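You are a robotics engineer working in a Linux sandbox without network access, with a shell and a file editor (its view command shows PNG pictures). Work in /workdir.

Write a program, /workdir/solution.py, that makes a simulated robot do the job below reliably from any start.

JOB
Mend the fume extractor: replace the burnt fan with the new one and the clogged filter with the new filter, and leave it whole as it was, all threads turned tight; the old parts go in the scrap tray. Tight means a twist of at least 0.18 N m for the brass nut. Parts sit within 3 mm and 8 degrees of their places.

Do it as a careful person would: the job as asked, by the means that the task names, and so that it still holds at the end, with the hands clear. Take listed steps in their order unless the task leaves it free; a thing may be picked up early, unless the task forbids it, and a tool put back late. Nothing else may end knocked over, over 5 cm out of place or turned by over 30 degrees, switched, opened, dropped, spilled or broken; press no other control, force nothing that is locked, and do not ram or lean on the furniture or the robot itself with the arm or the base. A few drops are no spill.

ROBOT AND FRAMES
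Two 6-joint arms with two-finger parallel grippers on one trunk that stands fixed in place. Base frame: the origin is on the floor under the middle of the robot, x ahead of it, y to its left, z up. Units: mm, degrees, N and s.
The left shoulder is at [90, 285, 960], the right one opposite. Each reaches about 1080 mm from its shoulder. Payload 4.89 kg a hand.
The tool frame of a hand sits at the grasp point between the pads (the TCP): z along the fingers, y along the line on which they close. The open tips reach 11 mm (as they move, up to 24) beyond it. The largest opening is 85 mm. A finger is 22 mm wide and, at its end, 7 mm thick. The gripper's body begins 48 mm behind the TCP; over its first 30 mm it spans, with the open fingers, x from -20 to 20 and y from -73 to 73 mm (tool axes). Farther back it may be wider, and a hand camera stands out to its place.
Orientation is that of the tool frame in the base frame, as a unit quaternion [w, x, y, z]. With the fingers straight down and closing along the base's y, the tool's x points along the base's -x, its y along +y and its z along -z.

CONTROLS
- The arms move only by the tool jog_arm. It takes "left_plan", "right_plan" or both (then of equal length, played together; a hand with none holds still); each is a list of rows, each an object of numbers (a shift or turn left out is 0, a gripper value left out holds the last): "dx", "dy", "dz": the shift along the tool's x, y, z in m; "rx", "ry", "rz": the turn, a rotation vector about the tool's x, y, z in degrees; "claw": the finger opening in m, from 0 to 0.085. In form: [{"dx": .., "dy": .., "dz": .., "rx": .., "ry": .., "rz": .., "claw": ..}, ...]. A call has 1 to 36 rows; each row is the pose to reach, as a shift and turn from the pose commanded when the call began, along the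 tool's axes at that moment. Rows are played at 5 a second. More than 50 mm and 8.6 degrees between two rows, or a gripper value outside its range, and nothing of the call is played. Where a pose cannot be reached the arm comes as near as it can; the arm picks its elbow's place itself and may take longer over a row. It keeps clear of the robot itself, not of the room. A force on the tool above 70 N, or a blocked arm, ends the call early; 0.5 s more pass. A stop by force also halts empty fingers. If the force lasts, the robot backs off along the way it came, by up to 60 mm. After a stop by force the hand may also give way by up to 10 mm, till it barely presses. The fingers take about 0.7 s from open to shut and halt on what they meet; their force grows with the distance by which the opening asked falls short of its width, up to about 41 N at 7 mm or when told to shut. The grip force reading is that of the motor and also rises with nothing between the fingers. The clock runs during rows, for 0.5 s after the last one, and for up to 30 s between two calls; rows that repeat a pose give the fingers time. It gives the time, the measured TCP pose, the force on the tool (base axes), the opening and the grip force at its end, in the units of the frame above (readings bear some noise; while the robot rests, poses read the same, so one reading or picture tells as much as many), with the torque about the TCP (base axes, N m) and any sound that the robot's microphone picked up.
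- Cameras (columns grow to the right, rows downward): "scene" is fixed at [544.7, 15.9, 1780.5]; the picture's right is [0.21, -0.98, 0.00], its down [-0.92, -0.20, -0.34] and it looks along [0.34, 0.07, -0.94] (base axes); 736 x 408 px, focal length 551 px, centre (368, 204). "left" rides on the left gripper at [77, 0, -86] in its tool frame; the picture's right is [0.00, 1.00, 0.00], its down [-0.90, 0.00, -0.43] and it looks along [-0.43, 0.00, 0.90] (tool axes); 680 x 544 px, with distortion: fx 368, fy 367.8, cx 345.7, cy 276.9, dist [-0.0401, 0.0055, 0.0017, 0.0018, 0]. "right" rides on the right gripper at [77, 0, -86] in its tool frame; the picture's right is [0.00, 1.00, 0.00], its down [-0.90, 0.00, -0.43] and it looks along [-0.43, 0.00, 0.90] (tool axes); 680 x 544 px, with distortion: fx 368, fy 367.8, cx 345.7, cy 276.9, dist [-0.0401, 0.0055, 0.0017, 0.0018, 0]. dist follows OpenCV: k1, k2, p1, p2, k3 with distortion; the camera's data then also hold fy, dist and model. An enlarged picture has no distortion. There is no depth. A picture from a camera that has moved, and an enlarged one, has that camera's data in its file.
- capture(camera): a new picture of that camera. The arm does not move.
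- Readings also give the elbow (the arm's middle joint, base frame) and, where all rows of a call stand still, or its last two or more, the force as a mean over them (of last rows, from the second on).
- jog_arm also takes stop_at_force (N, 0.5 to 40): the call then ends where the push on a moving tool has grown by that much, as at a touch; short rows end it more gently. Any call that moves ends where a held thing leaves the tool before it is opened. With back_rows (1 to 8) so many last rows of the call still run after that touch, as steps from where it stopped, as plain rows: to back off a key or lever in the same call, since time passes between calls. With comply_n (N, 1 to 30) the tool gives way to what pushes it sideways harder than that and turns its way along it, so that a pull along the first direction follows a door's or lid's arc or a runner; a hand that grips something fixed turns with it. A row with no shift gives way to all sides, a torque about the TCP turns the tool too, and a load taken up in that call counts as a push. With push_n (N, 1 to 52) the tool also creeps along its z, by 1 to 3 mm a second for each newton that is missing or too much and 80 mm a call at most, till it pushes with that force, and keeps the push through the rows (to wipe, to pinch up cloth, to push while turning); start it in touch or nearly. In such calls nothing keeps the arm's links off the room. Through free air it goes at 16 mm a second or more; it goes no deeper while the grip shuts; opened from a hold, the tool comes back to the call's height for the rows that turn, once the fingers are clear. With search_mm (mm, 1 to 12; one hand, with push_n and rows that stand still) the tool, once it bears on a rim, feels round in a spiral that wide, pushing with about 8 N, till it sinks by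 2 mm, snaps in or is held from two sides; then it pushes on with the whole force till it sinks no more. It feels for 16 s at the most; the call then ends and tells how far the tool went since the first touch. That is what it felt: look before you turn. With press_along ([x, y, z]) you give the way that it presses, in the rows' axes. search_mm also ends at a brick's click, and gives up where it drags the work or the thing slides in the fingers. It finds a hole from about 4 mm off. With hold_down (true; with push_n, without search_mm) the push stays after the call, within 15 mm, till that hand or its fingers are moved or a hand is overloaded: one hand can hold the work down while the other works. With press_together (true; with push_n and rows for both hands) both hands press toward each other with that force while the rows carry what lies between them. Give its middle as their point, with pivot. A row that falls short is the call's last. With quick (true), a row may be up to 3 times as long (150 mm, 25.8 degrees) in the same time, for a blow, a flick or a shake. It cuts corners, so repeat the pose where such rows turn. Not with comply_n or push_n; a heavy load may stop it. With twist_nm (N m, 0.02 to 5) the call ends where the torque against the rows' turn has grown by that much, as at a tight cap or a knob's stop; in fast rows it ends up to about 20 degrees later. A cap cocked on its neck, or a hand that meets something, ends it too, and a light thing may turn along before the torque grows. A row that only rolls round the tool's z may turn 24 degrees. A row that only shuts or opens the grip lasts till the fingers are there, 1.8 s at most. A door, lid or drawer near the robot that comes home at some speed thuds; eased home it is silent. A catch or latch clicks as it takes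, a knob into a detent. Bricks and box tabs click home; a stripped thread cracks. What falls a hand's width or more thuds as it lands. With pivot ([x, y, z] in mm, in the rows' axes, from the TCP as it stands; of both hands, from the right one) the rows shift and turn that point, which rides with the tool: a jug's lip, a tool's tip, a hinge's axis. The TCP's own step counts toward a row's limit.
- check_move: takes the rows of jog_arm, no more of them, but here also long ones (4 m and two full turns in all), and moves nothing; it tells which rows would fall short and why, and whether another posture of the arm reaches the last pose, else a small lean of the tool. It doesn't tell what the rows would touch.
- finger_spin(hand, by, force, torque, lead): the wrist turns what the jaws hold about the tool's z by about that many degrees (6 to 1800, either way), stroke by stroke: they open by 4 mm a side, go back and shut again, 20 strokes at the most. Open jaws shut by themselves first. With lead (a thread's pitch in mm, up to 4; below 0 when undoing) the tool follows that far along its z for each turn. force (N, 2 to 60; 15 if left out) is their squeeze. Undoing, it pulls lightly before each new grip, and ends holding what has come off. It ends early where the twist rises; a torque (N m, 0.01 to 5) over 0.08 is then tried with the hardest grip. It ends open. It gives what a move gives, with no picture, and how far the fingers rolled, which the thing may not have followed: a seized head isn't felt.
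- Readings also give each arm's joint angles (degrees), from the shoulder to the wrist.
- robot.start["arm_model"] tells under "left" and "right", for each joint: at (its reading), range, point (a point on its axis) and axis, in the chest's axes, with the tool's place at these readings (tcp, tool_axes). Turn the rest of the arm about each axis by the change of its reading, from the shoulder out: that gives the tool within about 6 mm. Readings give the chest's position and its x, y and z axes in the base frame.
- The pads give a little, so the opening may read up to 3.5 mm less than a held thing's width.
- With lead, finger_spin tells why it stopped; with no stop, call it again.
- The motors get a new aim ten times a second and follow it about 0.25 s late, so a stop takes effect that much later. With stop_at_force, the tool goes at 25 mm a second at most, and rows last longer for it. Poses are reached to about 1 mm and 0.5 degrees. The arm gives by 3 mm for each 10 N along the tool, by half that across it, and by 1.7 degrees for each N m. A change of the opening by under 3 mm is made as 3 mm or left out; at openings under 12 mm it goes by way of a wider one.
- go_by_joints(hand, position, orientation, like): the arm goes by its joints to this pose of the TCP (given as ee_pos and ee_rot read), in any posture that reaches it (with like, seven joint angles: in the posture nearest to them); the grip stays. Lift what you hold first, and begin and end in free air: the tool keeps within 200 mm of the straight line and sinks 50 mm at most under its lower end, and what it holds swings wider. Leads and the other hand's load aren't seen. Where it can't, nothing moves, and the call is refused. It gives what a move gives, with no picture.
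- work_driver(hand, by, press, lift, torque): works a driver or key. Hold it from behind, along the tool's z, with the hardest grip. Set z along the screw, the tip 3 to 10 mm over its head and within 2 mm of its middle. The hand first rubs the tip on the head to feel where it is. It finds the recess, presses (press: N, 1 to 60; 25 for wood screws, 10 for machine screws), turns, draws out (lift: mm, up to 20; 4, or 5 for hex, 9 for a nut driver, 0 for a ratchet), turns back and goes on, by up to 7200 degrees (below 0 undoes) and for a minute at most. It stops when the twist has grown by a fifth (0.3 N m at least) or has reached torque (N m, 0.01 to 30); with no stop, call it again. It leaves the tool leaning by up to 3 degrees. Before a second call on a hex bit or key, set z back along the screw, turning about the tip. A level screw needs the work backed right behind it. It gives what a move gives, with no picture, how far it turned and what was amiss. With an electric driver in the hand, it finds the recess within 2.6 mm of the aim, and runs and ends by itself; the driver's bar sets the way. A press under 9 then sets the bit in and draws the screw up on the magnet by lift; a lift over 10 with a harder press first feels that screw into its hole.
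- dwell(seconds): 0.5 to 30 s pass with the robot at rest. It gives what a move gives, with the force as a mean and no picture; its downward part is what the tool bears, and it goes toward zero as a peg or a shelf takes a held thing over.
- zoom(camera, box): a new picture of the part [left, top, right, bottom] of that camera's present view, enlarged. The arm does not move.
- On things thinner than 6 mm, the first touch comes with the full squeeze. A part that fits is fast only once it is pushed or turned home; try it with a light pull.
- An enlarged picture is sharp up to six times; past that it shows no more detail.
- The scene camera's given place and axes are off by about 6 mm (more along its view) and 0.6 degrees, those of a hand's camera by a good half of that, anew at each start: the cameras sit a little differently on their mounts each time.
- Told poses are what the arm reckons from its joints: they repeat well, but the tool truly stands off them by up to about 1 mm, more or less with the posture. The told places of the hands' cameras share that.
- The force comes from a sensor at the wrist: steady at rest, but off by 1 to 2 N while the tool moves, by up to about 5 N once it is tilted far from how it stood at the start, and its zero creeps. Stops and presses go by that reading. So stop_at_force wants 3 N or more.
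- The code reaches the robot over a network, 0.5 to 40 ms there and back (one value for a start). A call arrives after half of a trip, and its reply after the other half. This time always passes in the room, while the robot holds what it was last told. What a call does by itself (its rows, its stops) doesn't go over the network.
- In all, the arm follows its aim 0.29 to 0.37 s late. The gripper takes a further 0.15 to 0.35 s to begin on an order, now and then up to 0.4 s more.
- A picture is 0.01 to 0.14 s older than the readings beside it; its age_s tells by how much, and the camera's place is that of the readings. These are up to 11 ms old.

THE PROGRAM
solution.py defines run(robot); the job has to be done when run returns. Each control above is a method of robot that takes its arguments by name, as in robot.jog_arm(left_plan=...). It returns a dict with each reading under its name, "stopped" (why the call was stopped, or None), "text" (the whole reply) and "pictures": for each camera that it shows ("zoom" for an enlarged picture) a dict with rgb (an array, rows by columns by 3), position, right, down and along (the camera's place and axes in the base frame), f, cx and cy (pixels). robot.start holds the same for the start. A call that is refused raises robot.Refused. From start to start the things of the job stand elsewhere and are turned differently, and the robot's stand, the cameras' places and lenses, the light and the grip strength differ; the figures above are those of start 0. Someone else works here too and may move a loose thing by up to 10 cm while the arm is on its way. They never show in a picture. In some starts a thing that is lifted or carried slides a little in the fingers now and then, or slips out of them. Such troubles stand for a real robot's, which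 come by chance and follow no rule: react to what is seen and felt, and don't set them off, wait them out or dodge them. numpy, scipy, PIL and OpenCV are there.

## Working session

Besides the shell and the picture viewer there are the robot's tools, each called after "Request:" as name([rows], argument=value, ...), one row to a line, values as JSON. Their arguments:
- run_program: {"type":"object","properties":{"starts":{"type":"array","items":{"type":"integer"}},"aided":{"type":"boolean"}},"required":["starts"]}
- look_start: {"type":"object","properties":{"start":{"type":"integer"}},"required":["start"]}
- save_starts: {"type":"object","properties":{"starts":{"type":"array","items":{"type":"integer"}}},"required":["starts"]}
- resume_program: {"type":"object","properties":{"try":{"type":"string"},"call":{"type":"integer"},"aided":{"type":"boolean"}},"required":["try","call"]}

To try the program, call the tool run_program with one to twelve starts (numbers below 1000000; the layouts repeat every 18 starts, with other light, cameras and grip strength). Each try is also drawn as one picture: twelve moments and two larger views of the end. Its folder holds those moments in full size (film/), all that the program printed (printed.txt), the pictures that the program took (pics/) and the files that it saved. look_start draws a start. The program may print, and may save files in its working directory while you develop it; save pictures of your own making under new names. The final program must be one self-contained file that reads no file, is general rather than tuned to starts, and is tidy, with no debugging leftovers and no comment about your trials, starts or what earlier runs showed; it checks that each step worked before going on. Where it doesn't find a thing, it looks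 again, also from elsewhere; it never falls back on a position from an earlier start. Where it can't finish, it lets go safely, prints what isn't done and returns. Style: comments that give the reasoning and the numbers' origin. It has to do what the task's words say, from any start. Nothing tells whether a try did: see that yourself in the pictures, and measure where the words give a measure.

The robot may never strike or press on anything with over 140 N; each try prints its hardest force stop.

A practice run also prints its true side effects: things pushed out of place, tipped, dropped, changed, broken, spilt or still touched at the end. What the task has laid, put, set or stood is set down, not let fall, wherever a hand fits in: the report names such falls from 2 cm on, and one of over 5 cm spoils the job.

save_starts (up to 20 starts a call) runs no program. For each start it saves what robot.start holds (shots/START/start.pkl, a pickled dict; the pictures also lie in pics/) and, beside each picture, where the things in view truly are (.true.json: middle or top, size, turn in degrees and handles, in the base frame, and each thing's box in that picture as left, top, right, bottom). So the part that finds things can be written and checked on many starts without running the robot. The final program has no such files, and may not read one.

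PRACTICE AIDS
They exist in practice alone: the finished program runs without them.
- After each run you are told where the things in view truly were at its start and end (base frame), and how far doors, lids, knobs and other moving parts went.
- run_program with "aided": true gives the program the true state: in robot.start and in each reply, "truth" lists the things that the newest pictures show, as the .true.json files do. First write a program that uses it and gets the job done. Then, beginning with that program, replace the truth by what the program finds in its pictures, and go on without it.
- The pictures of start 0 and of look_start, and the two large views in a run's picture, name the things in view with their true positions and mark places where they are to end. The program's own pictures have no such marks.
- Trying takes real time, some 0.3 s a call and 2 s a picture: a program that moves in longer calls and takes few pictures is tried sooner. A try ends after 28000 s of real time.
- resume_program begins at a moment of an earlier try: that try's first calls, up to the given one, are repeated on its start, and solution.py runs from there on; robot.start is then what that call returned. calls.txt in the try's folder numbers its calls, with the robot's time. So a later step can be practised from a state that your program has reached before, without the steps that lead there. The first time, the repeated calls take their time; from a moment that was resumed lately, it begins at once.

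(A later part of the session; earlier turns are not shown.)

```bash
cd /workdir && ls && ls src && wc -l src/*.py && cat build.sh
```

```text
base.py
build.sh
cj.py
crop.py
dbg.py
dev.py
e1.py
e2.py
e3.py
e4.py
e5.py
e6.py
e7.py
e8.py
ed.py
exp_cal.py
exp_db.py
exp_survey.py
fanview.py
fitdims.py
flip.py
inj.py
js.py
mounts.pkl
off.py
pics
psheet.py
redo.py
runs
seatdrop.py
sheet.py
shots
sol_023_dbg.py
sol_030_dbg.py
sol_first_ok.py
solution.py
src
src_023
src_024
src_025
src_029
src_030
src_030b
start0
t1.py
t2.py
t3.py
t4.py
t5.py
t6.py
t7.py
t8.py
t9.py
tray_m.py
tray_t.py
tray_t2.py
tray_t3.py
view
00_head.py
10_frames.py
20_shapes.py
30_sight.py
40_arm.py
50_bench.py
60_plan.py
70_job.py
    25 src/00_head.py
    89 src/10_frames.py
   215 src/20_shapes.py
   368 src/30_sight.py
   193 src/40_arm.py
   466 src/50_bench.py
   228 src/60_plan.py
   422 src/70_job.py
  2006 total
#!/bin/bash
# build.sh [extra files...]: concatenates src/*.py (+ extras) into solution.py
cd /workdir
python - "$@" <<'P'
import sys,glob,ast
s='\n\n\n'.join(open(f).read().strip('\n') for f in sorted(glob.glob('src/*.py'))+sys.argv[1:])+'\n'
ast.parse(s); open('solution.py','w').write(s); print(s.count('\n'),'lines')
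P
python -m pyflakes solution.py 2>/dev/null | head
```

```bash
cd /workdir && cat src/00_head.py src/10_frames.py src/20_shapes.py
```

```text
"""Mend the fume extractor.

The extractor is a case with two studs. On it lie a fan, a duct, a filter and a grille,
held down by two brass nuts. The program unscrews the nuts, takes the stack apart, sets
the burnt fan and the clogged filter into the scrap tray, builds the stack up again with
the new parts and turns the nuts tight.

The parts have only a millimetre of play on their studs, while the cameras' told places
are off by several. So each hand's camera is first calibrated on the extractor itself, and
all places are then measured by fitting models of the parts' edges to its pictures.
Each part is looked at just before it is gripped, in the fingers, and after it is let go.
What has been moved or has slipped out is looked for, and the step is done again.

Units are mm, degrees, N and N m; places are in the robot's base frame unless said otherwise.
"""

import collections
import contextlib
import copy
import functools
import itertools

import cv2
import numpy as np
from scipy.spatial.transform import Rotation
# ----------------------------------------------------------------------------
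# Frames. A pose is a 4 x 4 matrix, in mm.
# ----------------------------------------------------------------------------

X, Y, Z = np.eye(3)
inv = np.linalg.inv
norm = np.linalg.norm


def unit(v):
    return v / (norm(v, axis=-1, keepdims=True) + 1e-12)


def pose(position=(0, 0, 0), turn=(0, 0, 0)):
    """A pose from a position and a rotation vector in degrees."""
    T = np.eye(4)
    T[:3, :3] = Rotation.from_rotvec(turn, degrees=True).as_matrix()
    T[:3, 3] = position
    return T


def apply(T, points):
    return np.asarray(points, float) @ T[:3, :3].T + T[:3, 3]


def shifted(T, by):
    return pose(by) @ T


def at_height(T, z):
    return shifted(T, (z - T[2, 3]) * Z)


def turn_of(T):
    return Rotation.from_matrix(T[:3, :3]).as_rotvec(degrees=True)


def yaw_of(T):
    return np.degrees(np.arctan2(T[1, 0], T[0, 0]))


def angle(a, b):
    return np.degrees(np.arccos(np.clip(unit(a) @ unit(b), -1, 1)))


def tilt_of(T):
    return angle(T[:3, 2], Z)


def swing(a, b):
    """The shortest rotation vector that takes direction a to b."""
    return unit(np.cross(a, b)) * angle(a, b)


def levelled(T):
    return pose(T[:3, 3], yaw_of(T) * Z)


def distance(A, B):
    return norm(A[:3, 3] - B[:3, 3])


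def wrap(degrees, period=360):
    return (degrees + period / 2) % period - period / 2


def pointing_down(position, yaw=0, lean=0):
    """Tool pose with the fingers down. At yaw 0 they close along y and the camera
    is on the robot's side; lean tips the hand away from its camera's side."""
    return pose(position, yaw * Z) @ pose(turn=180 * Y) @ pose(turn=lean * Y)


def box_points(low, high, step):
    """Points over the surface of a box."""
    axes = [np.linspace(a, b, int(np.ceil((b - a) / step)) + 1) for a, b in zip(low, high)]
    grid = np.stack(np.meshgrid(*axes), -1).reshape(-1, 3)
    return grid[(np.isclose(grid, low) | np.isclose(grid, high)).any(1)]


def box_corners(low, high):
    return np.array(list(itertools.product(*zip(low, high))), float)


def box_distance(points, low, high):
    """Distance of points from a box, negative inside it."""
    beyond = np.maximum(np.subtract(low, points), np.subtract(points, high))
    return norm(np.maximum(beyond, 0), axis=-1) + np.minimum(beyond.max(-1), 0)


# ----------------------------------------------------------------------------
# The things of the job, as lists of edges. Outer sizes are those of the parts;
# holes, windows and roundings were measured in enlarged pictures.
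# ----------------------------------------------------------------------------

def grazing(sight, along, outward):
    """The direction from a rounded edge's axis to where a line of sight grazes it."""
    out = unit(np.cross(along, sight))
    return out * np.sign((out * outward).sum(-1, keepdims=True))


class Shape:
    """Points along a thing's edges, in a frame at its middle with x along its length.

    Each has the edge's direction and the normals of the two faces that meet there.
    A mark (hole, window, label) lies in one face and shows when that face does; an
    outer edge shows as the outline, when just one of its faces does."""

    def __init__(self, size, colour, turns, two_faced=False, tolerance=0.3):
        self.size, self.half = np.array(size, float), np.array(size) / 2
        self.colour, self.two_faced = colour, two_faced
        self.tolerance = tolerance      # mm by which an edge in a picture may miss its place
        self.turns = [pose(turn=360 * k / turns * Z) for k in range(turns)]     # that leave it the same
        self.round = turns > 4
        self.solids = [(-self.half, self.half)]
        self.reach = norm(self.half)
        self.slight_tilt = np.degrees(2.4 / self.reach)     # lifts its far corner too little to be sure of
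        self.corners = box_corners(-self.half, self.half)
        self.flank = box_points(-(self.half - 1) * (1, 0, 1), (self.half - 1) * (1, 0, 1), 2)   # where pads can bear
        self.rests = (0,) if two_faced else (0, 90, 180)    # tilts at which it can come to lie
        self.points, self.along, self.face_a, self.face_b, self.skin, self.skin_face = np.zeros((6, 0, 3))
        self.rounding, self.skin_colour = np.zeros(0), np.zeros(0, str)

    def add(self, points, along, face_a, face_b=None, rounding=0.0):
        new = points, along, face_a, face_a if face_b is None else face_b
        for name, value in zip(("points", "along", "face_a", "face_b"), new):
            setattr(self, name, np.vstack([getattr(self, name), np.broadcast_to(value, points.shape)]))
        self.rounding = np.append(self.rounding, np.full(len(points), rounding))

    def line(self, a, b, *faces, step=3.0, rounding=0.0):
        count = max(2, int(norm(b - a) / step))
        share = (np.arange(count)[:, None] + 0.5) / count
        self.add(a + share * (b - a), unit(b - a), *faces, rounding=rounding)

    def circle(self, centre, diameter, face, count=16, outer=False, rounding=0.0):
        turn = 2 * np.pi * (np.arange(count)[:, None] + 0.5) / count
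        out = np.cos(turn) * X + np.sin(turn) * Y
        self.add(centre + out * (diameter / 2 - rounding), np.cross(Z, out), face,
                 out if outer else None, rounding)

    def window(self, z, length, width, face, corner=1):
        for side in (-1, 1):
            for across, run in ((X * length, Y * (width - 2 * corner)), (Y * width, X * (length - 2 * corner))):
                middle = side * across / 2 + z * Z
                self.line(middle - run / 2, middle + run / 2, face)

    def box(self, rounding, step=3.0):
        """The twelve rounded edges of the thing's bounding box."""
        inner = self.half - rounding
        for run, a, b in ((X, Y, Z), (Y, Z, X), (Z, X, Y)):
            for sa, sb in itertools.product((-1, 1), repeat=2):
                middle, end = (sa * a + sb * b) * inner, run * (inner - rounding)
                self.line(middle - end, middle + end, sa * a, sb * b, step=step, rounding=rounding)

    def paint(self, points, face, colour=None):
        """Spots where the thing's colour shows, or another."""
        points = np.array(points, float)
        self.skin = np.vstack([self.skin, points])
        self.skin_face = np.vstack([self.skin_face, np.broadcast_to(face, points.shape)])
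        self.skin_colour = np.append(self.skin_colour, [colour or self.colour] * len(points))

    def paint_sides(self, colour=None):
        for side in (-1, 1):
            for face, run in ((X, Y), (Y, X)):
                self.paint([(side * face + s * run) * self.half for s in (-0.6, 0, 0.6)], side * face, colour)

    def paint_ring(self, z, radius, face, colour=None):
        turn = np.radians(np.arange(0, 360, 30) + 10)[:, None]
        self.paint(radius * (np.cos(turn) * X + np.sin(turn) * Y) + z * Z, face, colour)

    def alike(self, T, other):
        """Of the poses that look like T, the one turned most like other."""
        flips = [np.eye(4), pose(turn=180 * X)][:1 + self.two_faced]
        return min((T @ flip @ turn for flip in flips for turn in self.turns),
                   key=lambda S: norm(S[:3, :3] - other[:3, :3]) + 2 * norm(S[:3, 2] - other[:3, 2]))

    def gaps(self, points):
        """The least distance of points (own frame) from each of its solids."""
        if self.round:
            points = np.outer(norm(points[:, :2], axis=1), X) + points * Z
        return [box_distance(points, *box).min() for box in self.solids]

    def underside(self, T):
        """The height of its lowest point at pose T."""
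        return (apply(T, self.points)[:, 2] - self.rounding * norm(np.cross(self.along, T[2, :3]), axis=1)).min()

    def seen_from(self, eye, some=slice(None)):
        """Which edge points show from eye (own frame; or many eyes, n x 1 x 3)."""
        to_eye = eye - self.points[some]
        a, b = ((to_eye * face[some]).sum(-1) - self.rounding[some] for face in (self.face_a, self.face_b))
        mark = (self.face_a == self.face_b).all(-1)[some]
        return np.where(mark, a > 0.25 * norm(to_eye, axis=-1), a * b < 0)

    def outline_points(self, eye):
        """The edge points, moved round their roundings to where the sight grazes them."""
        return self.points + grazing(self.points - eye, self.along, self.face_a + self.face_b) * self.rounding[:, None]


# The studs stand 45 mm to each side of the case's middle and end 91 mm over it;
# the two pins for the fan end 26 mm over it.
STUD_SPAN, STUD_TOP, PIN_TOP = 45.0, 91.0, 26.0


def plate_shape(thickness, colour, bore=None):
    """Duct, filters and grille: 112 x 56 mm with two holes and a bore or a window,
    alike from both sides."""
    shape = Shape((112, 56, thickness), colour, 2, two_faced=True)
    shape.box(2.0, step=4)
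    shape.paint_sides()
    for side in (-1, 1):
        z = side * thickness / 2
        for end in (-1, 1):
            shape.circle(end * STUD_SPAN * X + z * Z, 7.2, side * Z)
            shape.paint([(end * x, y, z) for x in (37, 45, 53) for y in (-24, -18, 18, 24)], side * Z)
        shape.paint([(x, y, z) for x in (-24, -8, 8, 24) for y in (-25.5, 25.5)], side * Z)
        if bore:
            shape.circle(z * Z, bore, side * Z, count=48)
        else:
            shape.window(z, 65.7, 45.7, side * Z)
    return shape


def fan_shape(blades, frame):
    """50 x 50 x 20 mm with four corner holes, open on top and shut below."""
    shape = Shape((50, 50, 20), blades, 4)
    shape.box(2.0)
    for side, x, y in itertools.product((-1, 1), repeat=3):
        shape.circle(np.array([20 * x, 20 * y, 10 * side]), 4.2, side * Z, count=12)
    shape.circle(10 * Z, 46, Z, count=40)
    shape.circle(9.2 * Z, 18.1, Z, count=24)
    shape.paint_ring(6, 15, Z)
    shape.paint_ring(-10, 15, -Z, frame)
    shape.paint_sides(frame)
    return shape


class NutShape(Shape):
    """A knurled head, 26 mm across and 10 mm high, on a hub 13.5 mm across."""

    def __init__(self):
        super().__init__((26, 26, 15), "yellow", 12, tolerance=0.4)
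        self.circle(7.5 * Z, 6.4, Z, count=24)
        self.circle(-8.1 * Z, 6.4, -Z, count=24)
        self.circle(-7.6 * Z, 13.5, -Z, count=16, outer=True, rounding=0.5)
        self.circle(6.1 * Z, 26, Z, count=48, outer=True, rounding=1.4)
        self.circle(-1.0 * Z, 26, -Z, count=48, outer=True, rounding=1.4)
        # A barrel's outline is that of its axis, rounded by its radius.
        for a, b, (low, high, radius) in itertools.product((X, -X), (Y, -Y), ((-1.0, 6.1, 13), (-7.6, -2.6, 6.7))):
            self.line(low * Z, high * Z, a, b, step=1.7, rounding=radius)
        self.paint_ring(7.5, 8, Z)
        self.paint_ring(-2.4, 10, -Z)
        for turn in self.turns:
            self.paint(apply(turn, [(13, 0, 2.5)]), turn[:3, 0])
        self.flank = np.outer(np.linspace(-1.0, 6.1, 8), Z)
        self.rests += (45,)     # on the rims of head and hub

    def seen_from(self, eye, some=slice(None)):
        """The head also hides the hub from above."""
        points = self.points[some]
        share = (-2.4 - points[:, 2]) / np.maximum(eye[..., 2] - points[:, 2], 1e-3)
        crossing = points + share[..., None] * (eye - points)
        hidden = (points[:, 2] < -2.4) & (np.hypot(norm(crossing[..., :2], axis=-1), self.rounding[some]) < 13)
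        return super().seen_from(eye, some) & ~hidden


def top_shape(plate, nuts):
    """A plate on the studs with nuts, given as (shape, place), less the edges that they may cover."""
    shape = Shape(plate.size, plate.colour, 2)
    for part, offset in [(plate, 0 * X)] + nuts:
        keep = (np.hypot(np.abs(part.points[:, 0]) - STUD_SPAN, part.points[:, 1]) > 19) & (part.face_a[:, 2] >= 0)
        keep = keep | (np.abs(part.points[:, 1]) > 22) if part is plate else part.face_a[:, 2] > 0
        shape.add(*(each[keep] for each in (part.points + offset, part.along, part.face_a, part.face_b, part.rounding)))
        top = part.skin_face[:, 2] > 0
        shape.paint(part.skin[top] + offset, Z, part.colour)
    return shape


def case_shape():
    """160 x 96 x 36 mm; white on grey looks 0.3 mm larger."""
    shape = Shape((160.3, 96.3, 36), "white", 2)
    shape.box(4.5)
    shape.paint([(x, y, 18) for x in (-70, 70) for y in (-38, -19, 0, 19, 38)], Z)
    shape.paint([(x, y, 18) for x in (-45, -15, 15, 45) for y in (-40, 40)], Z)
    shape.solids += [((x - 3, -3, 18), (x + 3, 3, STUD_TOP)) for x in (-STUD_SPAN, STUD_SPAN)]
    return shape


def tray_shape():
    """210 x 110 x 24 mm, with a floor of 4 mm. Its rim is a soft bead, 5.4 mm wide."""
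    shape = Shape((210, 110, 24), "red", 2, tolerance=0.9)
    for side, (across, run) in itertools.product((-1, 1), ((X, Y), (Y, X))):
        out, end = side * across, run * (shape.half - 11)
        for inset, z, faces, rounding in ((1.35, 10.65, (Z, out), 1.35), (4.05, 10.65, (Z, -out), 1.35),
                                          (3.3, -9, (-Z, out), 3.0)):
            middle = out * (shape.half - inset) + z * Z
            shape.line(middle - end, middle + end, *faces, rounding=rounding)
        shape.paint(out * (shape.half - 2.7) + 12 * Z + np.outer(np.linspace(-1, 1, 6), end), Z)
    shape.paint([(x, y, 12) for x in (-97, -60, -20, 20, 60, 97) for y in (-47, -16, 16, 47)], Z)
    shape.solids = [(-shape.half, (105, 55, -8))]
    for side in (-1, 1):
        shape.solids += [((102.5 * side - 2.5, -55, -12), (102.5 * side + 2.5, 55, 12)),
                         ((-105, 52.5 * side - 2.5, -12), (105, 52.5 * side + 2.5, 12))]
    return shape
```

```bash
cd /workdir && cat src/30_sight.py
```

```text
# ----------------------------------------------------------------------------
# Seeing: a shape's edges are laid over pictures and moved till they match.
# ----------------------------------------------------------------------------

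def pick_pixels(image, uv):
    """Bilinear samples of an image at pixel places of any array shape."""
    flat = np.nan_to_num(uv.reshape(-1, 2)).astype(np.float32)
    padded = np.pad(flat, ((0, 1024 - len(flat) % 1024), (0, 0))).reshape(-1, 1024, 2)
    values = cv2.remap(image, padded, None, cv2.INTER_LINEAR, borderMode=cv2.BORDER_REPLICATE)
    return values.reshape((-1,) + image.shape[2:])[:len(flat)].reshape(uv.shape[:-1] + image.shape[2:])


def camera_pose(picture):
    T = np.eye(4)
    axes = np.array([picture[k] for k in ("right", "down", "along")]).T
    T[:3, :3], T[:3, 3] = Rotation.from_matrix(axes).as_matrix(), picture["position"]
    return T


class View:
    """One picture. Its camera stands at carrier @ mount; hidden marks what fingers cover."""

    def __init__(self, picture, carrier, mount):
        self.carrier, self.mount = carrier, mount
        self.image = picture["rgb"].astype(np.float32)
        self.focal = np.array([picture["f"], picture.get("fy", picture["f"])])
        self.centre = np.array([picture["cx"], picture["cy"]])
        self.lens = np.array(picture.get("dist", np.zeros(5)), float)
        self.size = np.array(self.image.shape[1::-1])
        self.hidden = np.zeros(self.image.shape[:2], np.float32)
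        self.cache = {}

    @property
    def T(self):
        return self.carrier @ self.mount

    def from_tool(self):
        """This view in the frame of the tool that carries the camera."""
        view = copy.copy(self)
        view.carrier = np.eye(4)
        return view

    def mounted(self, mount):
        view = copy.copy(self)
        view.mount = mount
        return view

    def pixels(self, local):
        """Pixel places of points in the camera's frame (OpenCV's lens model)."""
        xy = np.clip(local[..., :2] / np.maximum(local[..., 2:], 1.0), -1.6, 1.6)
        x, y, r2 = xy[..., 0], xy[..., 1], (xy ** 2).sum(-1)
        k1, k2, p1, p2, k3 = self.lens
        radial = 1 + r2 * (k1 + r2 * (k2 + r2 * k3))
        bent = np.stack([x * radial + 2 * p1 * x * y + p2 * (r2 + 2 * x * x),
                         y * radial + 2 * p2 * x * y + p1 * (r2 + 2 * y * y)], -1)
        return bent * self.focal + self.centre

    def project(self, points):
        return self.pixels(apply(inv(self.T), points))

    def rays(self, uv):
        """Directions of sight through pixels; the slight distortion is left out."""
        return np.column_stack([(uv - self.centre) / self.focal, np.ones(len(uv))]) @ self.T[:3, :3].T

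    def shows(self, uv):
        inside = ((uv > 3) & (uv < self.size - 4)).all(-1)
        return inside & (pick_pixels(self.hidden, uv) < 0.5)

    def scale_at(self, point):
        """Pixels to the mm at a point."""
        return self.focal[0] / max(apply(inv(self.T), point)[2], 30.0)

    def covering(self, solids):
        """This view with convex solids (each a list of corners) marked as hiding."""
        view = copy.copy(self)
        view.hidden = self.hidden.copy()
        for corners in solids:
            hull = cv2.convexHull(np.round(self.project(corners)).astype(np.int32))
            cv2.fillConvexPoly(view.hidden, hull, 1.0)
        return view

    def past(self, shape, T, others):
        """This view with those of the other (shape, pose) masked that stand before a shape at T."""
        solids = []
        for other, place in others:
            corners, eye = apply(inv(place) @ T, shape.corners), apply(inv(place), self.T[:3, 3])
            # The other's face that parts the two; from the shape's side of it, it hides nothing.
            gaps = np.concatenate([corners.min(0) - other.half, -corners.max(0) - other.half])
            if np.concatenate([eye - other.half, -eye - other.half])[gaps.argmax()] < 0:
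                solids.append(apply(place, other.corners))
        return self.covering([s for s in solids if apply(inv(self.T), s)[:, 2].min() > 20])

    def smooth(self):
        if "smooth" not in self.cache:
            self.cache["smooth"] = cv2.GaussianBlur(self.image, (0, 0), 0.8)
        return self.cache["smooth"]

    def colour(self, name):
        """Where the picture has a colour of COLOURS, as a map of 0 to 1."""
        if "hsv" not in self.cache:
            hsv = cv2.cvtColor(self.smooth() / 255, cv2.COLOR_RGB2HSV)
            # The mat makes up most of what is grey, so it gives the measure of brightness.
            grey = hsv[(hsv[..., 1] < 0.3) & (self.hidden < 0.5), 2]
            hsv[..., 2] /= max(np.percentile(grey, 40), 0.05) if len(grey) else 0.3
            self.cache["hsv"] = hsv
        if name not in self.cache:
            h, s, v = np.moveaxis(self.cache["hsv"], -1, 0)
            (h0, h1), (s0, s1), (v0, v1) = COLOURS[name]
            mask = ((h - h0) % 360 <= h1 - h0) & (s0 <= s) & (s <= s1) & (v0 <= v) & (v <= v1)
            self.cache[name] = mask.astype(np.float32)
        return self.cache[name]

    def edge_field(self, spread):
        """Thin edges as doubled-angle direction vectors, smeared over spread pixels.

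        A point on an edge reads about 1 along the edge's normal and -1 across it,
        so clutter of all directions cancels."""
        spread = round(max(spread, 0.8), 1)
        if "edges" not in self.cache:
            image = cv2.GaussianBlur(self.image, (0, 0), 1.1)
            light = image.mean(-1, keepdims=True) + DARK
            gx, gy = (cv2.Sobel(image, cv2.CV_32F, *d, scale=1 / 8) / light for d in ((1, 0), (0, 1)))
            field = np.dstack([(gx * gx - gy * gy).mean(-1), 2 * (gx * gy).mean(-1)])
            strength = np.sqrt(norm(field, axis=-1))
            thin = cv2.Canny((gx * 2000).astype(np.int16), (gy * 2000).astype(np.int16), 20, 30, L2gradient=True)
            weight = (thin > 0) * np.clip(strength / 0.035, 0, 1)
            self.cache["edges"] = (unit(field) * weight[..., None]).astype(np.float32)
        if self.cache.get("spread") != spread:
            smeared = cv2.GaussianBlur(self.cache["edges"], (0, 0), spread)
            self.cache.update(spread=spread, field=smeared * (2.5 * spread))
        return self.cache["field"]


# Ranges of hue, saturation and brightness (the mat's is 1), wide enough for any colour cast.
COLOURS = {
    "teal": ((160, 203), (0.3, 1), (0.25, 9)),
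    "blue": ((203, 232), (0.45, 1), (0.25, 9)),
    "yellow": ((34, 62), (0.52, 1), (0.4, 9)),
    "red": ((-15, 12), (0.45, 1), (0.4, 9)),
    "tan": ((22, 55), (0.15, 0.55), (0.5, 9)),
    "brown": ((-5, 36), (0.25, 1), (0, 1.1)),
    "white": ((0, 360), (0, 0.24), (1.2, 99)),
    "grey": ((0, 360), (0, 0.36), (0.5, 1.6)),
    "black": ((0, 360), (0, 0.6), (0, 0.7)),
}
DARK = 25.0     # added to the brightness in contrasts, so that grain in the dark counts little
Match = collections.namedtuple("Match", "view points normals targets found strength")


def match_edges(shape, T, view, within):
    """For each edge point in view, the best edge within so many mm along its normal."""
    eye = apply(inv(T), view.T[:3, 3])
    points = shape.outline_points(eye)
    uv = view.project(apply(T, points))
    keep = shape.seen_from(eye) & view.shows(uv)
    points, uv = points[keep], uv[keep]
    if not keep.any():
        return Match(view, points, uv, uv, np.zeros(0, bool), np.zeros(0))
    along = unit(view.project(apply(T, points + 0.1 * shape.along[keep])) - uv)
    normals = along[:, ::-1] * (1, -1)
    span = max(2.0, within * view.scale_at(T[:3, 3]))
    steps = np.arange(-np.ceil(span) - 1, np.ceil(span) + 1.1, 0.5)
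    line = uv[:, None] + steps[:, None] * normals[:, None]
    profile = np.mean([pick_pixels(view.smooth(), line + s * along[:, None]) for s in (-1, 0, 1)], 0)
    slope = norm(profile[:, 2:] - profile[:, :-2], axis=-1) / np.sqrt(3)
    contrast = (slope / (profile[:, 1:-1].mean(-1) + DARK))[:, 1:-1]
    before, here, after, offsets = slope[:, :-2], slope[:, 1:-1], slope[:, 2:], steps[2:-2]
    peak = (here >= before) & (here > after) & (contrast > 0.012)
    strength = peak * np.sqrt(np.minimum(contrast / 0.15, 1))
    best = np.arange(len(uv)), (strength * np.exp(-(offsets / span) ** 2)).argmax(1)
    bend = np.minimum(before[best] - 2 * here[best] + after[best], -1e-6)
    offset = offsets[best[1]] + 0.25 * np.clip((before[best] - after[best]) / bend, -1, 1)
    return Match(view, points, normals, uv + offset[:, None] * normals, peak[best], strength[best])


def misses(matches, T, mount=None):
    """How far each matched edge point is off its edge in the picture, in mm."""
    off = []
    for m in matches:
        camera = m.view.T if mount is None else m.view.carrier @ mount
        uv = m.view.pixels(apply(inv(camera) @ T, m.points))
        off.append(((uv - m.targets) * m.normals).sum(-1) / m.view.scale_at(T[:3, 3]))
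    return np.concatenate(off)


def robust_step(residuals, x, leeway, found, tolerance):
    """Gauss-Newton with Tukey's weights; leeway is how far each unknown may stray from 0.

    Neighbouring edge points err alike, so each counts as if good to 1 mm only."""
    prior = 1 / np.square(leeway)
    for _ in range(3):
        r = residuals(x)
        J = np.stack([(residuals(x + 0.01 * e) - r) / 0.01 for e in np.eye(len(x))], 1)
        weight = found * np.maximum(1 - (r / tolerance) ** 2, 0) ** 2
        x = x - np.linalg.solve(J.T @ (weight[:, None] * J) + np.diag(prior), J.T @ (weight * r) + prior * x)
    return x


def nudged(T, x):
    """T shifted by x[:3] and turned about its own middle by x[3:], in the base's axes.
    Takes stacks of either as well."""
    x = np.asarray(x, float)
    out = np.array(np.broadcast_to(T, np.broadcast_shapes(T.shape, x.shape[:-1] + (4, 4))))
    out[..., :3, :3] = Rotation.from_rotvec(x[..., 3:6], degrees=True).as_matrix() @ T[..., :3, :3]
    out[..., :3, 3] += x[..., :3]
    return out


# Which ways a pose is open: shifts along x, y, z and turns about them.
FREE = np.ones(6)
UPRIGHT = np.array([1, 1, 1, 1e-3, 1e-3, 1])
LEVEL = np.array([1, 1, 1e-3, 1e-3, 1e-3, 1])
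# share and count: of the edge points in view that match; strength: the share, weighted by contrast.
Fit = collections.namedtuple("Fit", "T share count colour strength")
NO_FIT = Fit(None, 0.0, 0, 0.0, 0.0)


def good(fit):
    """A right pose matches 70 to 95 % of its edges, chance ones under half. Where most
    do, little colour is asked for: that may be in shadow or behind a stud."""
    return fit.share > 0.55 and fit.count > 40 and fit.colour > (0.2 if fit.share > 0.75 else 0.4)


def merit(fit):
    return fit.count * fit.strength * (0.3 + fit.colour)


def refine(shape, start, views, ways=FREE, reaches=(2.0, 1.4, 1.0, 0.7, 0.5, 0.4)):
    """Pull a nearly right pose onto the edges, reaching out ever less far (mm)."""
    x = np.zeros(6)
    pixel = max(1 / view.scale_at(start[:3, 3]) for view in views)
    for reach in np.maximum(reaches, 1.3 * shape.tolerance):
        matches = [match_edges(shape, nudged(start, x), view, reach) for view in views]
        found = np.concatenate([m.found for m in matches])
        if found.sum() < 20:
            return NO_FIT
        x = robust_step(lambda x: misses(matches, nudged(start, x)), x, 5 * ways, found, max(reach, 1.2 * pixel))
    T = nudged(start, x)
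    close = found & (np.abs(misses(matches, T)) < max(shape.tolerance, 0.6 * pixel))
    colour = max(colour_scores(shape, T[None], view)[0] for view in views)
    strength = (close * np.concatenate([m.strength for m in matches])).mean()
    return Fit(T, close.mean(), int(close.sum()), colour, strength)


def in_camera(view, poses, *vectors):
    """Eyes in the frames of a stack of poses, and (points, directions...) in the camera's frame."""
    local = (inv(view.T) @ poses).astype(np.float32)
    turned = [v.astype(np.float32) @ local[:, :3, :3].transpose(0, 2, 1) for v in vectors]
    turned[0] += local[:, None, :3, 3]
    return (-local[:, None, :3, 3] @ local[:, :3, :3], *turned)


def colour_scores(shape, poses, view):
    """For each pose, the share of the shape's spots that have their colour."""
    eyes, points = in_camera(view, poses, shape.skin)
    uv = view.pixels(points)
    facing = np.maximum((unit(eyes - shape.skin) * shape.skin_face).sum(-1), 0)
    weight = facing * view.shows(uv)
    right = sum((shape.skin_colour == name) * pick_pixels(view.colour(name), uv) for name in set(shape.skin_colour))
    return (right * weight).sum(1) / np.maximum(weight.sum(1), 0.4 * facing.sum(1) + 1e-6)


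def edge_scores(shape, poses, view, spread, stride):
    """For each pose, how well every stride-th edge point lies on an edge, within spread pixels."""
    some = slice(None, None, stride)
    eyes, points, along, outward = in_camera(view, poses, shape.points[some], shape.along[some],
                                             (shape.face_a + shape.face_b)[some])
    uv = view.pixels(points + grazing(points, along, outward) * shape.rounding[some, None].astype(np.float32))
    dx, dy = np.moveaxis(unit(along[..., :2] * points[..., 2:] - points[..., :2] * along[..., 2:]), -1, 0)
    field = pick_pixels(view.edge_field(spread), uv)
    response = np.clip(field[..., 0] * (dy * dy - dx * dx) - field[..., 1] * 2 * dx * dy, -0.2, 1)
    facing = shape.seen_from(eyes, some)
    seen = facing & view.shows(uv)
    return (response * seen).sum(1) / np.maximum(seen.sum(1), 0.6 * facing.sum(1) + 1)


def search(shape, poses, views, ways=FREE):
    """The best fit that grows out of a stack of rough poses.

    The best of them are shaken at random, ever less, on ever sharper edges.
    The first is the expected pose, where there is one. It wins unless another is clearly
    better, so a pose does not drift along edges that leave it open."""
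    rng = np.random.default_rng(len(poses))
    first, middle = poses[0], np.median(poses[:, :3, 3], axis=0)
    ways = ways * np.repeat([1, 70 / shape.reach], 3)

    def scores(poses, blur, stride):
        return sum(edge_scores(shape, poses, view, blur * view.scale_at(middle), stride)
                   + 0.5 * colour_scores(shape, poses, view) for view in views)

    coarse = min(3.5, shape.reach / 9)
    for blur, keep, stride in ((coarse, 120, 5), (0.7 * coarse, 50, 3), (0.45 * coarse, 20, 3), (0.25 * coarse, 8, 2)):
        score = scores(poses, blur, stride)
        best = np.argsort(-score)[:keep]
        poses, score = poses[best], score[best]
        for _ in range(8):
            tries = 240 // len(poses)
            steps = rng.normal(size=(tries * len(poses), 6)) * (rng.random((tries * len(poses), 6)) < 0.5)
            new = nudged(np.tile(poses, (tries, 1, 1)), steps * ways * blur)
            # Depth shows least, so it gets larger steps of its own, along the line of sight.
            sight = unit(new[:, :3, 3] - views[0].T[:3, 3])
            new[:, :3, 3] += sight * rng.normal(size=(len(new), 1)) * 1.5 * blur * ways[2]
            gain = scores(new, blur, stride).reshape(tries, -1)
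            pick, each = gain.argmax(0), np.arange(len(poses))
            better = gain[pick, each] > score
            poses[better] = new.reshape(tries, -1, 4, 4)[pick, each][better]
            score = np.maximum(score, gain[pick, each])
    fits = [refine(shape, T, views, np.minimum(ways, 1)) for T in [first, *poses[np.argsort(-score)[:4]]]]
    best = max(fits, key=merit)
    as_good = fits[0].strength > 0.92 * best.strength and fits[0].count > 0.5 * best.count
    return fits[0] if as_good and fits[0].colour > best.colour - 0.4 else best


def scattered(T, shift, turn, ways=FREE, count=600):
    """T and random poses round it, by about shift mm and turn degrees."""
    steps = np.random.default_rng(count).normal(size=(count, 6)) * np.repeat([shift, turn], 3) * ways
    steps[0] = 0
    return nudged(T, steps)


def colour_seeds(shape, view, rests, middle, radius, count=6000):
    """Rough poses that put a spot of the shape on a pixel of its colour, near middle.

    rests is a stack of poses that gives the heights and attitudes to choose from."""
    rng = np.random.default_rng(count)
    poses = nudged(rests[rng.integers(len(rests), size=count)], np.outer(rng.uniform(0, 360, count), np.eye(6)[5]))
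    upward = poses[:, 2, :3] @ shape.skin_face.T + rng.random((count, len(shape.skin)))
    spot = upward.argmax(1)
    eye, found = view.T[:3, 3], []
    for name in set(shape.skin_colour):
        rows, columns = np.nonzero(cv2.erode(view.colour(name), np.ones((2, 2))) > view.hidden)
        rays = view.rays(np.stack([columns, rows], 1)[rng.permutation(len(rows))[:20000]])
        level = eye + rays * ((middle[2] - eye[2]) / np.minimum(rays[:, 2:], -0.05))
        rays = rays[norm(level - middle, axis=1) < radius + shape.reach]
        mine = shape.skin_colour[spot] == name
        if len(rays) and mine.any():
            rays, T = rays[rng.integers(len(rays), size=mine.sum())], poses[mine]
            lever = (T[:, :3, :3] @ shape.skin[spot[mine], :, None])[..., 0]
            T[:, :3, 3] = eye + rays * ((T[:, 2, 3] + lever[:, 2] - eye[2]) / rays[:, 2])[:, None] - lever
            found.append(T)
    return np.concatenate(found) if found else np.zeros((0, 4, 4))


def solve_mount(mount, parts, sightings):
    """Where a hand's camera truly sits, from one thing seen out of several attitudes.

    parts lists the thing's (shape, pose in it), sightings each picture's (views of these
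    parts, pose as seen in it). Only the true mount makes them agree. Returns it with the
    thing's pose and the share of edges that then match."""
    start = levelled(sightings[0][1])
    x, leeway = np.zeros(12), np.concatenate([[5, 5, 5, 0.5, 0.5, 0.5], 20 * UPRIGHT])
    matches = [[match_edges(shape, T @ place, views[k], 0.5) for views, T in sightings]
               for k, (shape, place) in enumerate(parts)]

    def residuals(x):
        return np.concatenate([misses(each, nudged(start, x[6:]) @ place, nudged(mount, x[:6]))
                               for each, (_, place) in zip(matches, parts)])

    for tolerance in (40, 4, 1.5, 1.0, 0.7, 0.5):
        if tolerance < 1.5:
            camera, T = nudged(mount, x[:6]), nudged(start, x[6:])
            matches = [[match_edges(shape, T @ place, m.view.mounted(camera), tolerance) for m in each]
                       for each, (shape, place) in zip(matches, parts)]
        found = np.concatenate([m.found for each in matches for m in each])
        x = robust_step(residuals, x, leeway, found, tolerance)
    return nudged(mount, x[:6]), levelled(nudged(start, x[6:])), (found & (np.abs(residuals(x)) < 0.35)).mean()
```

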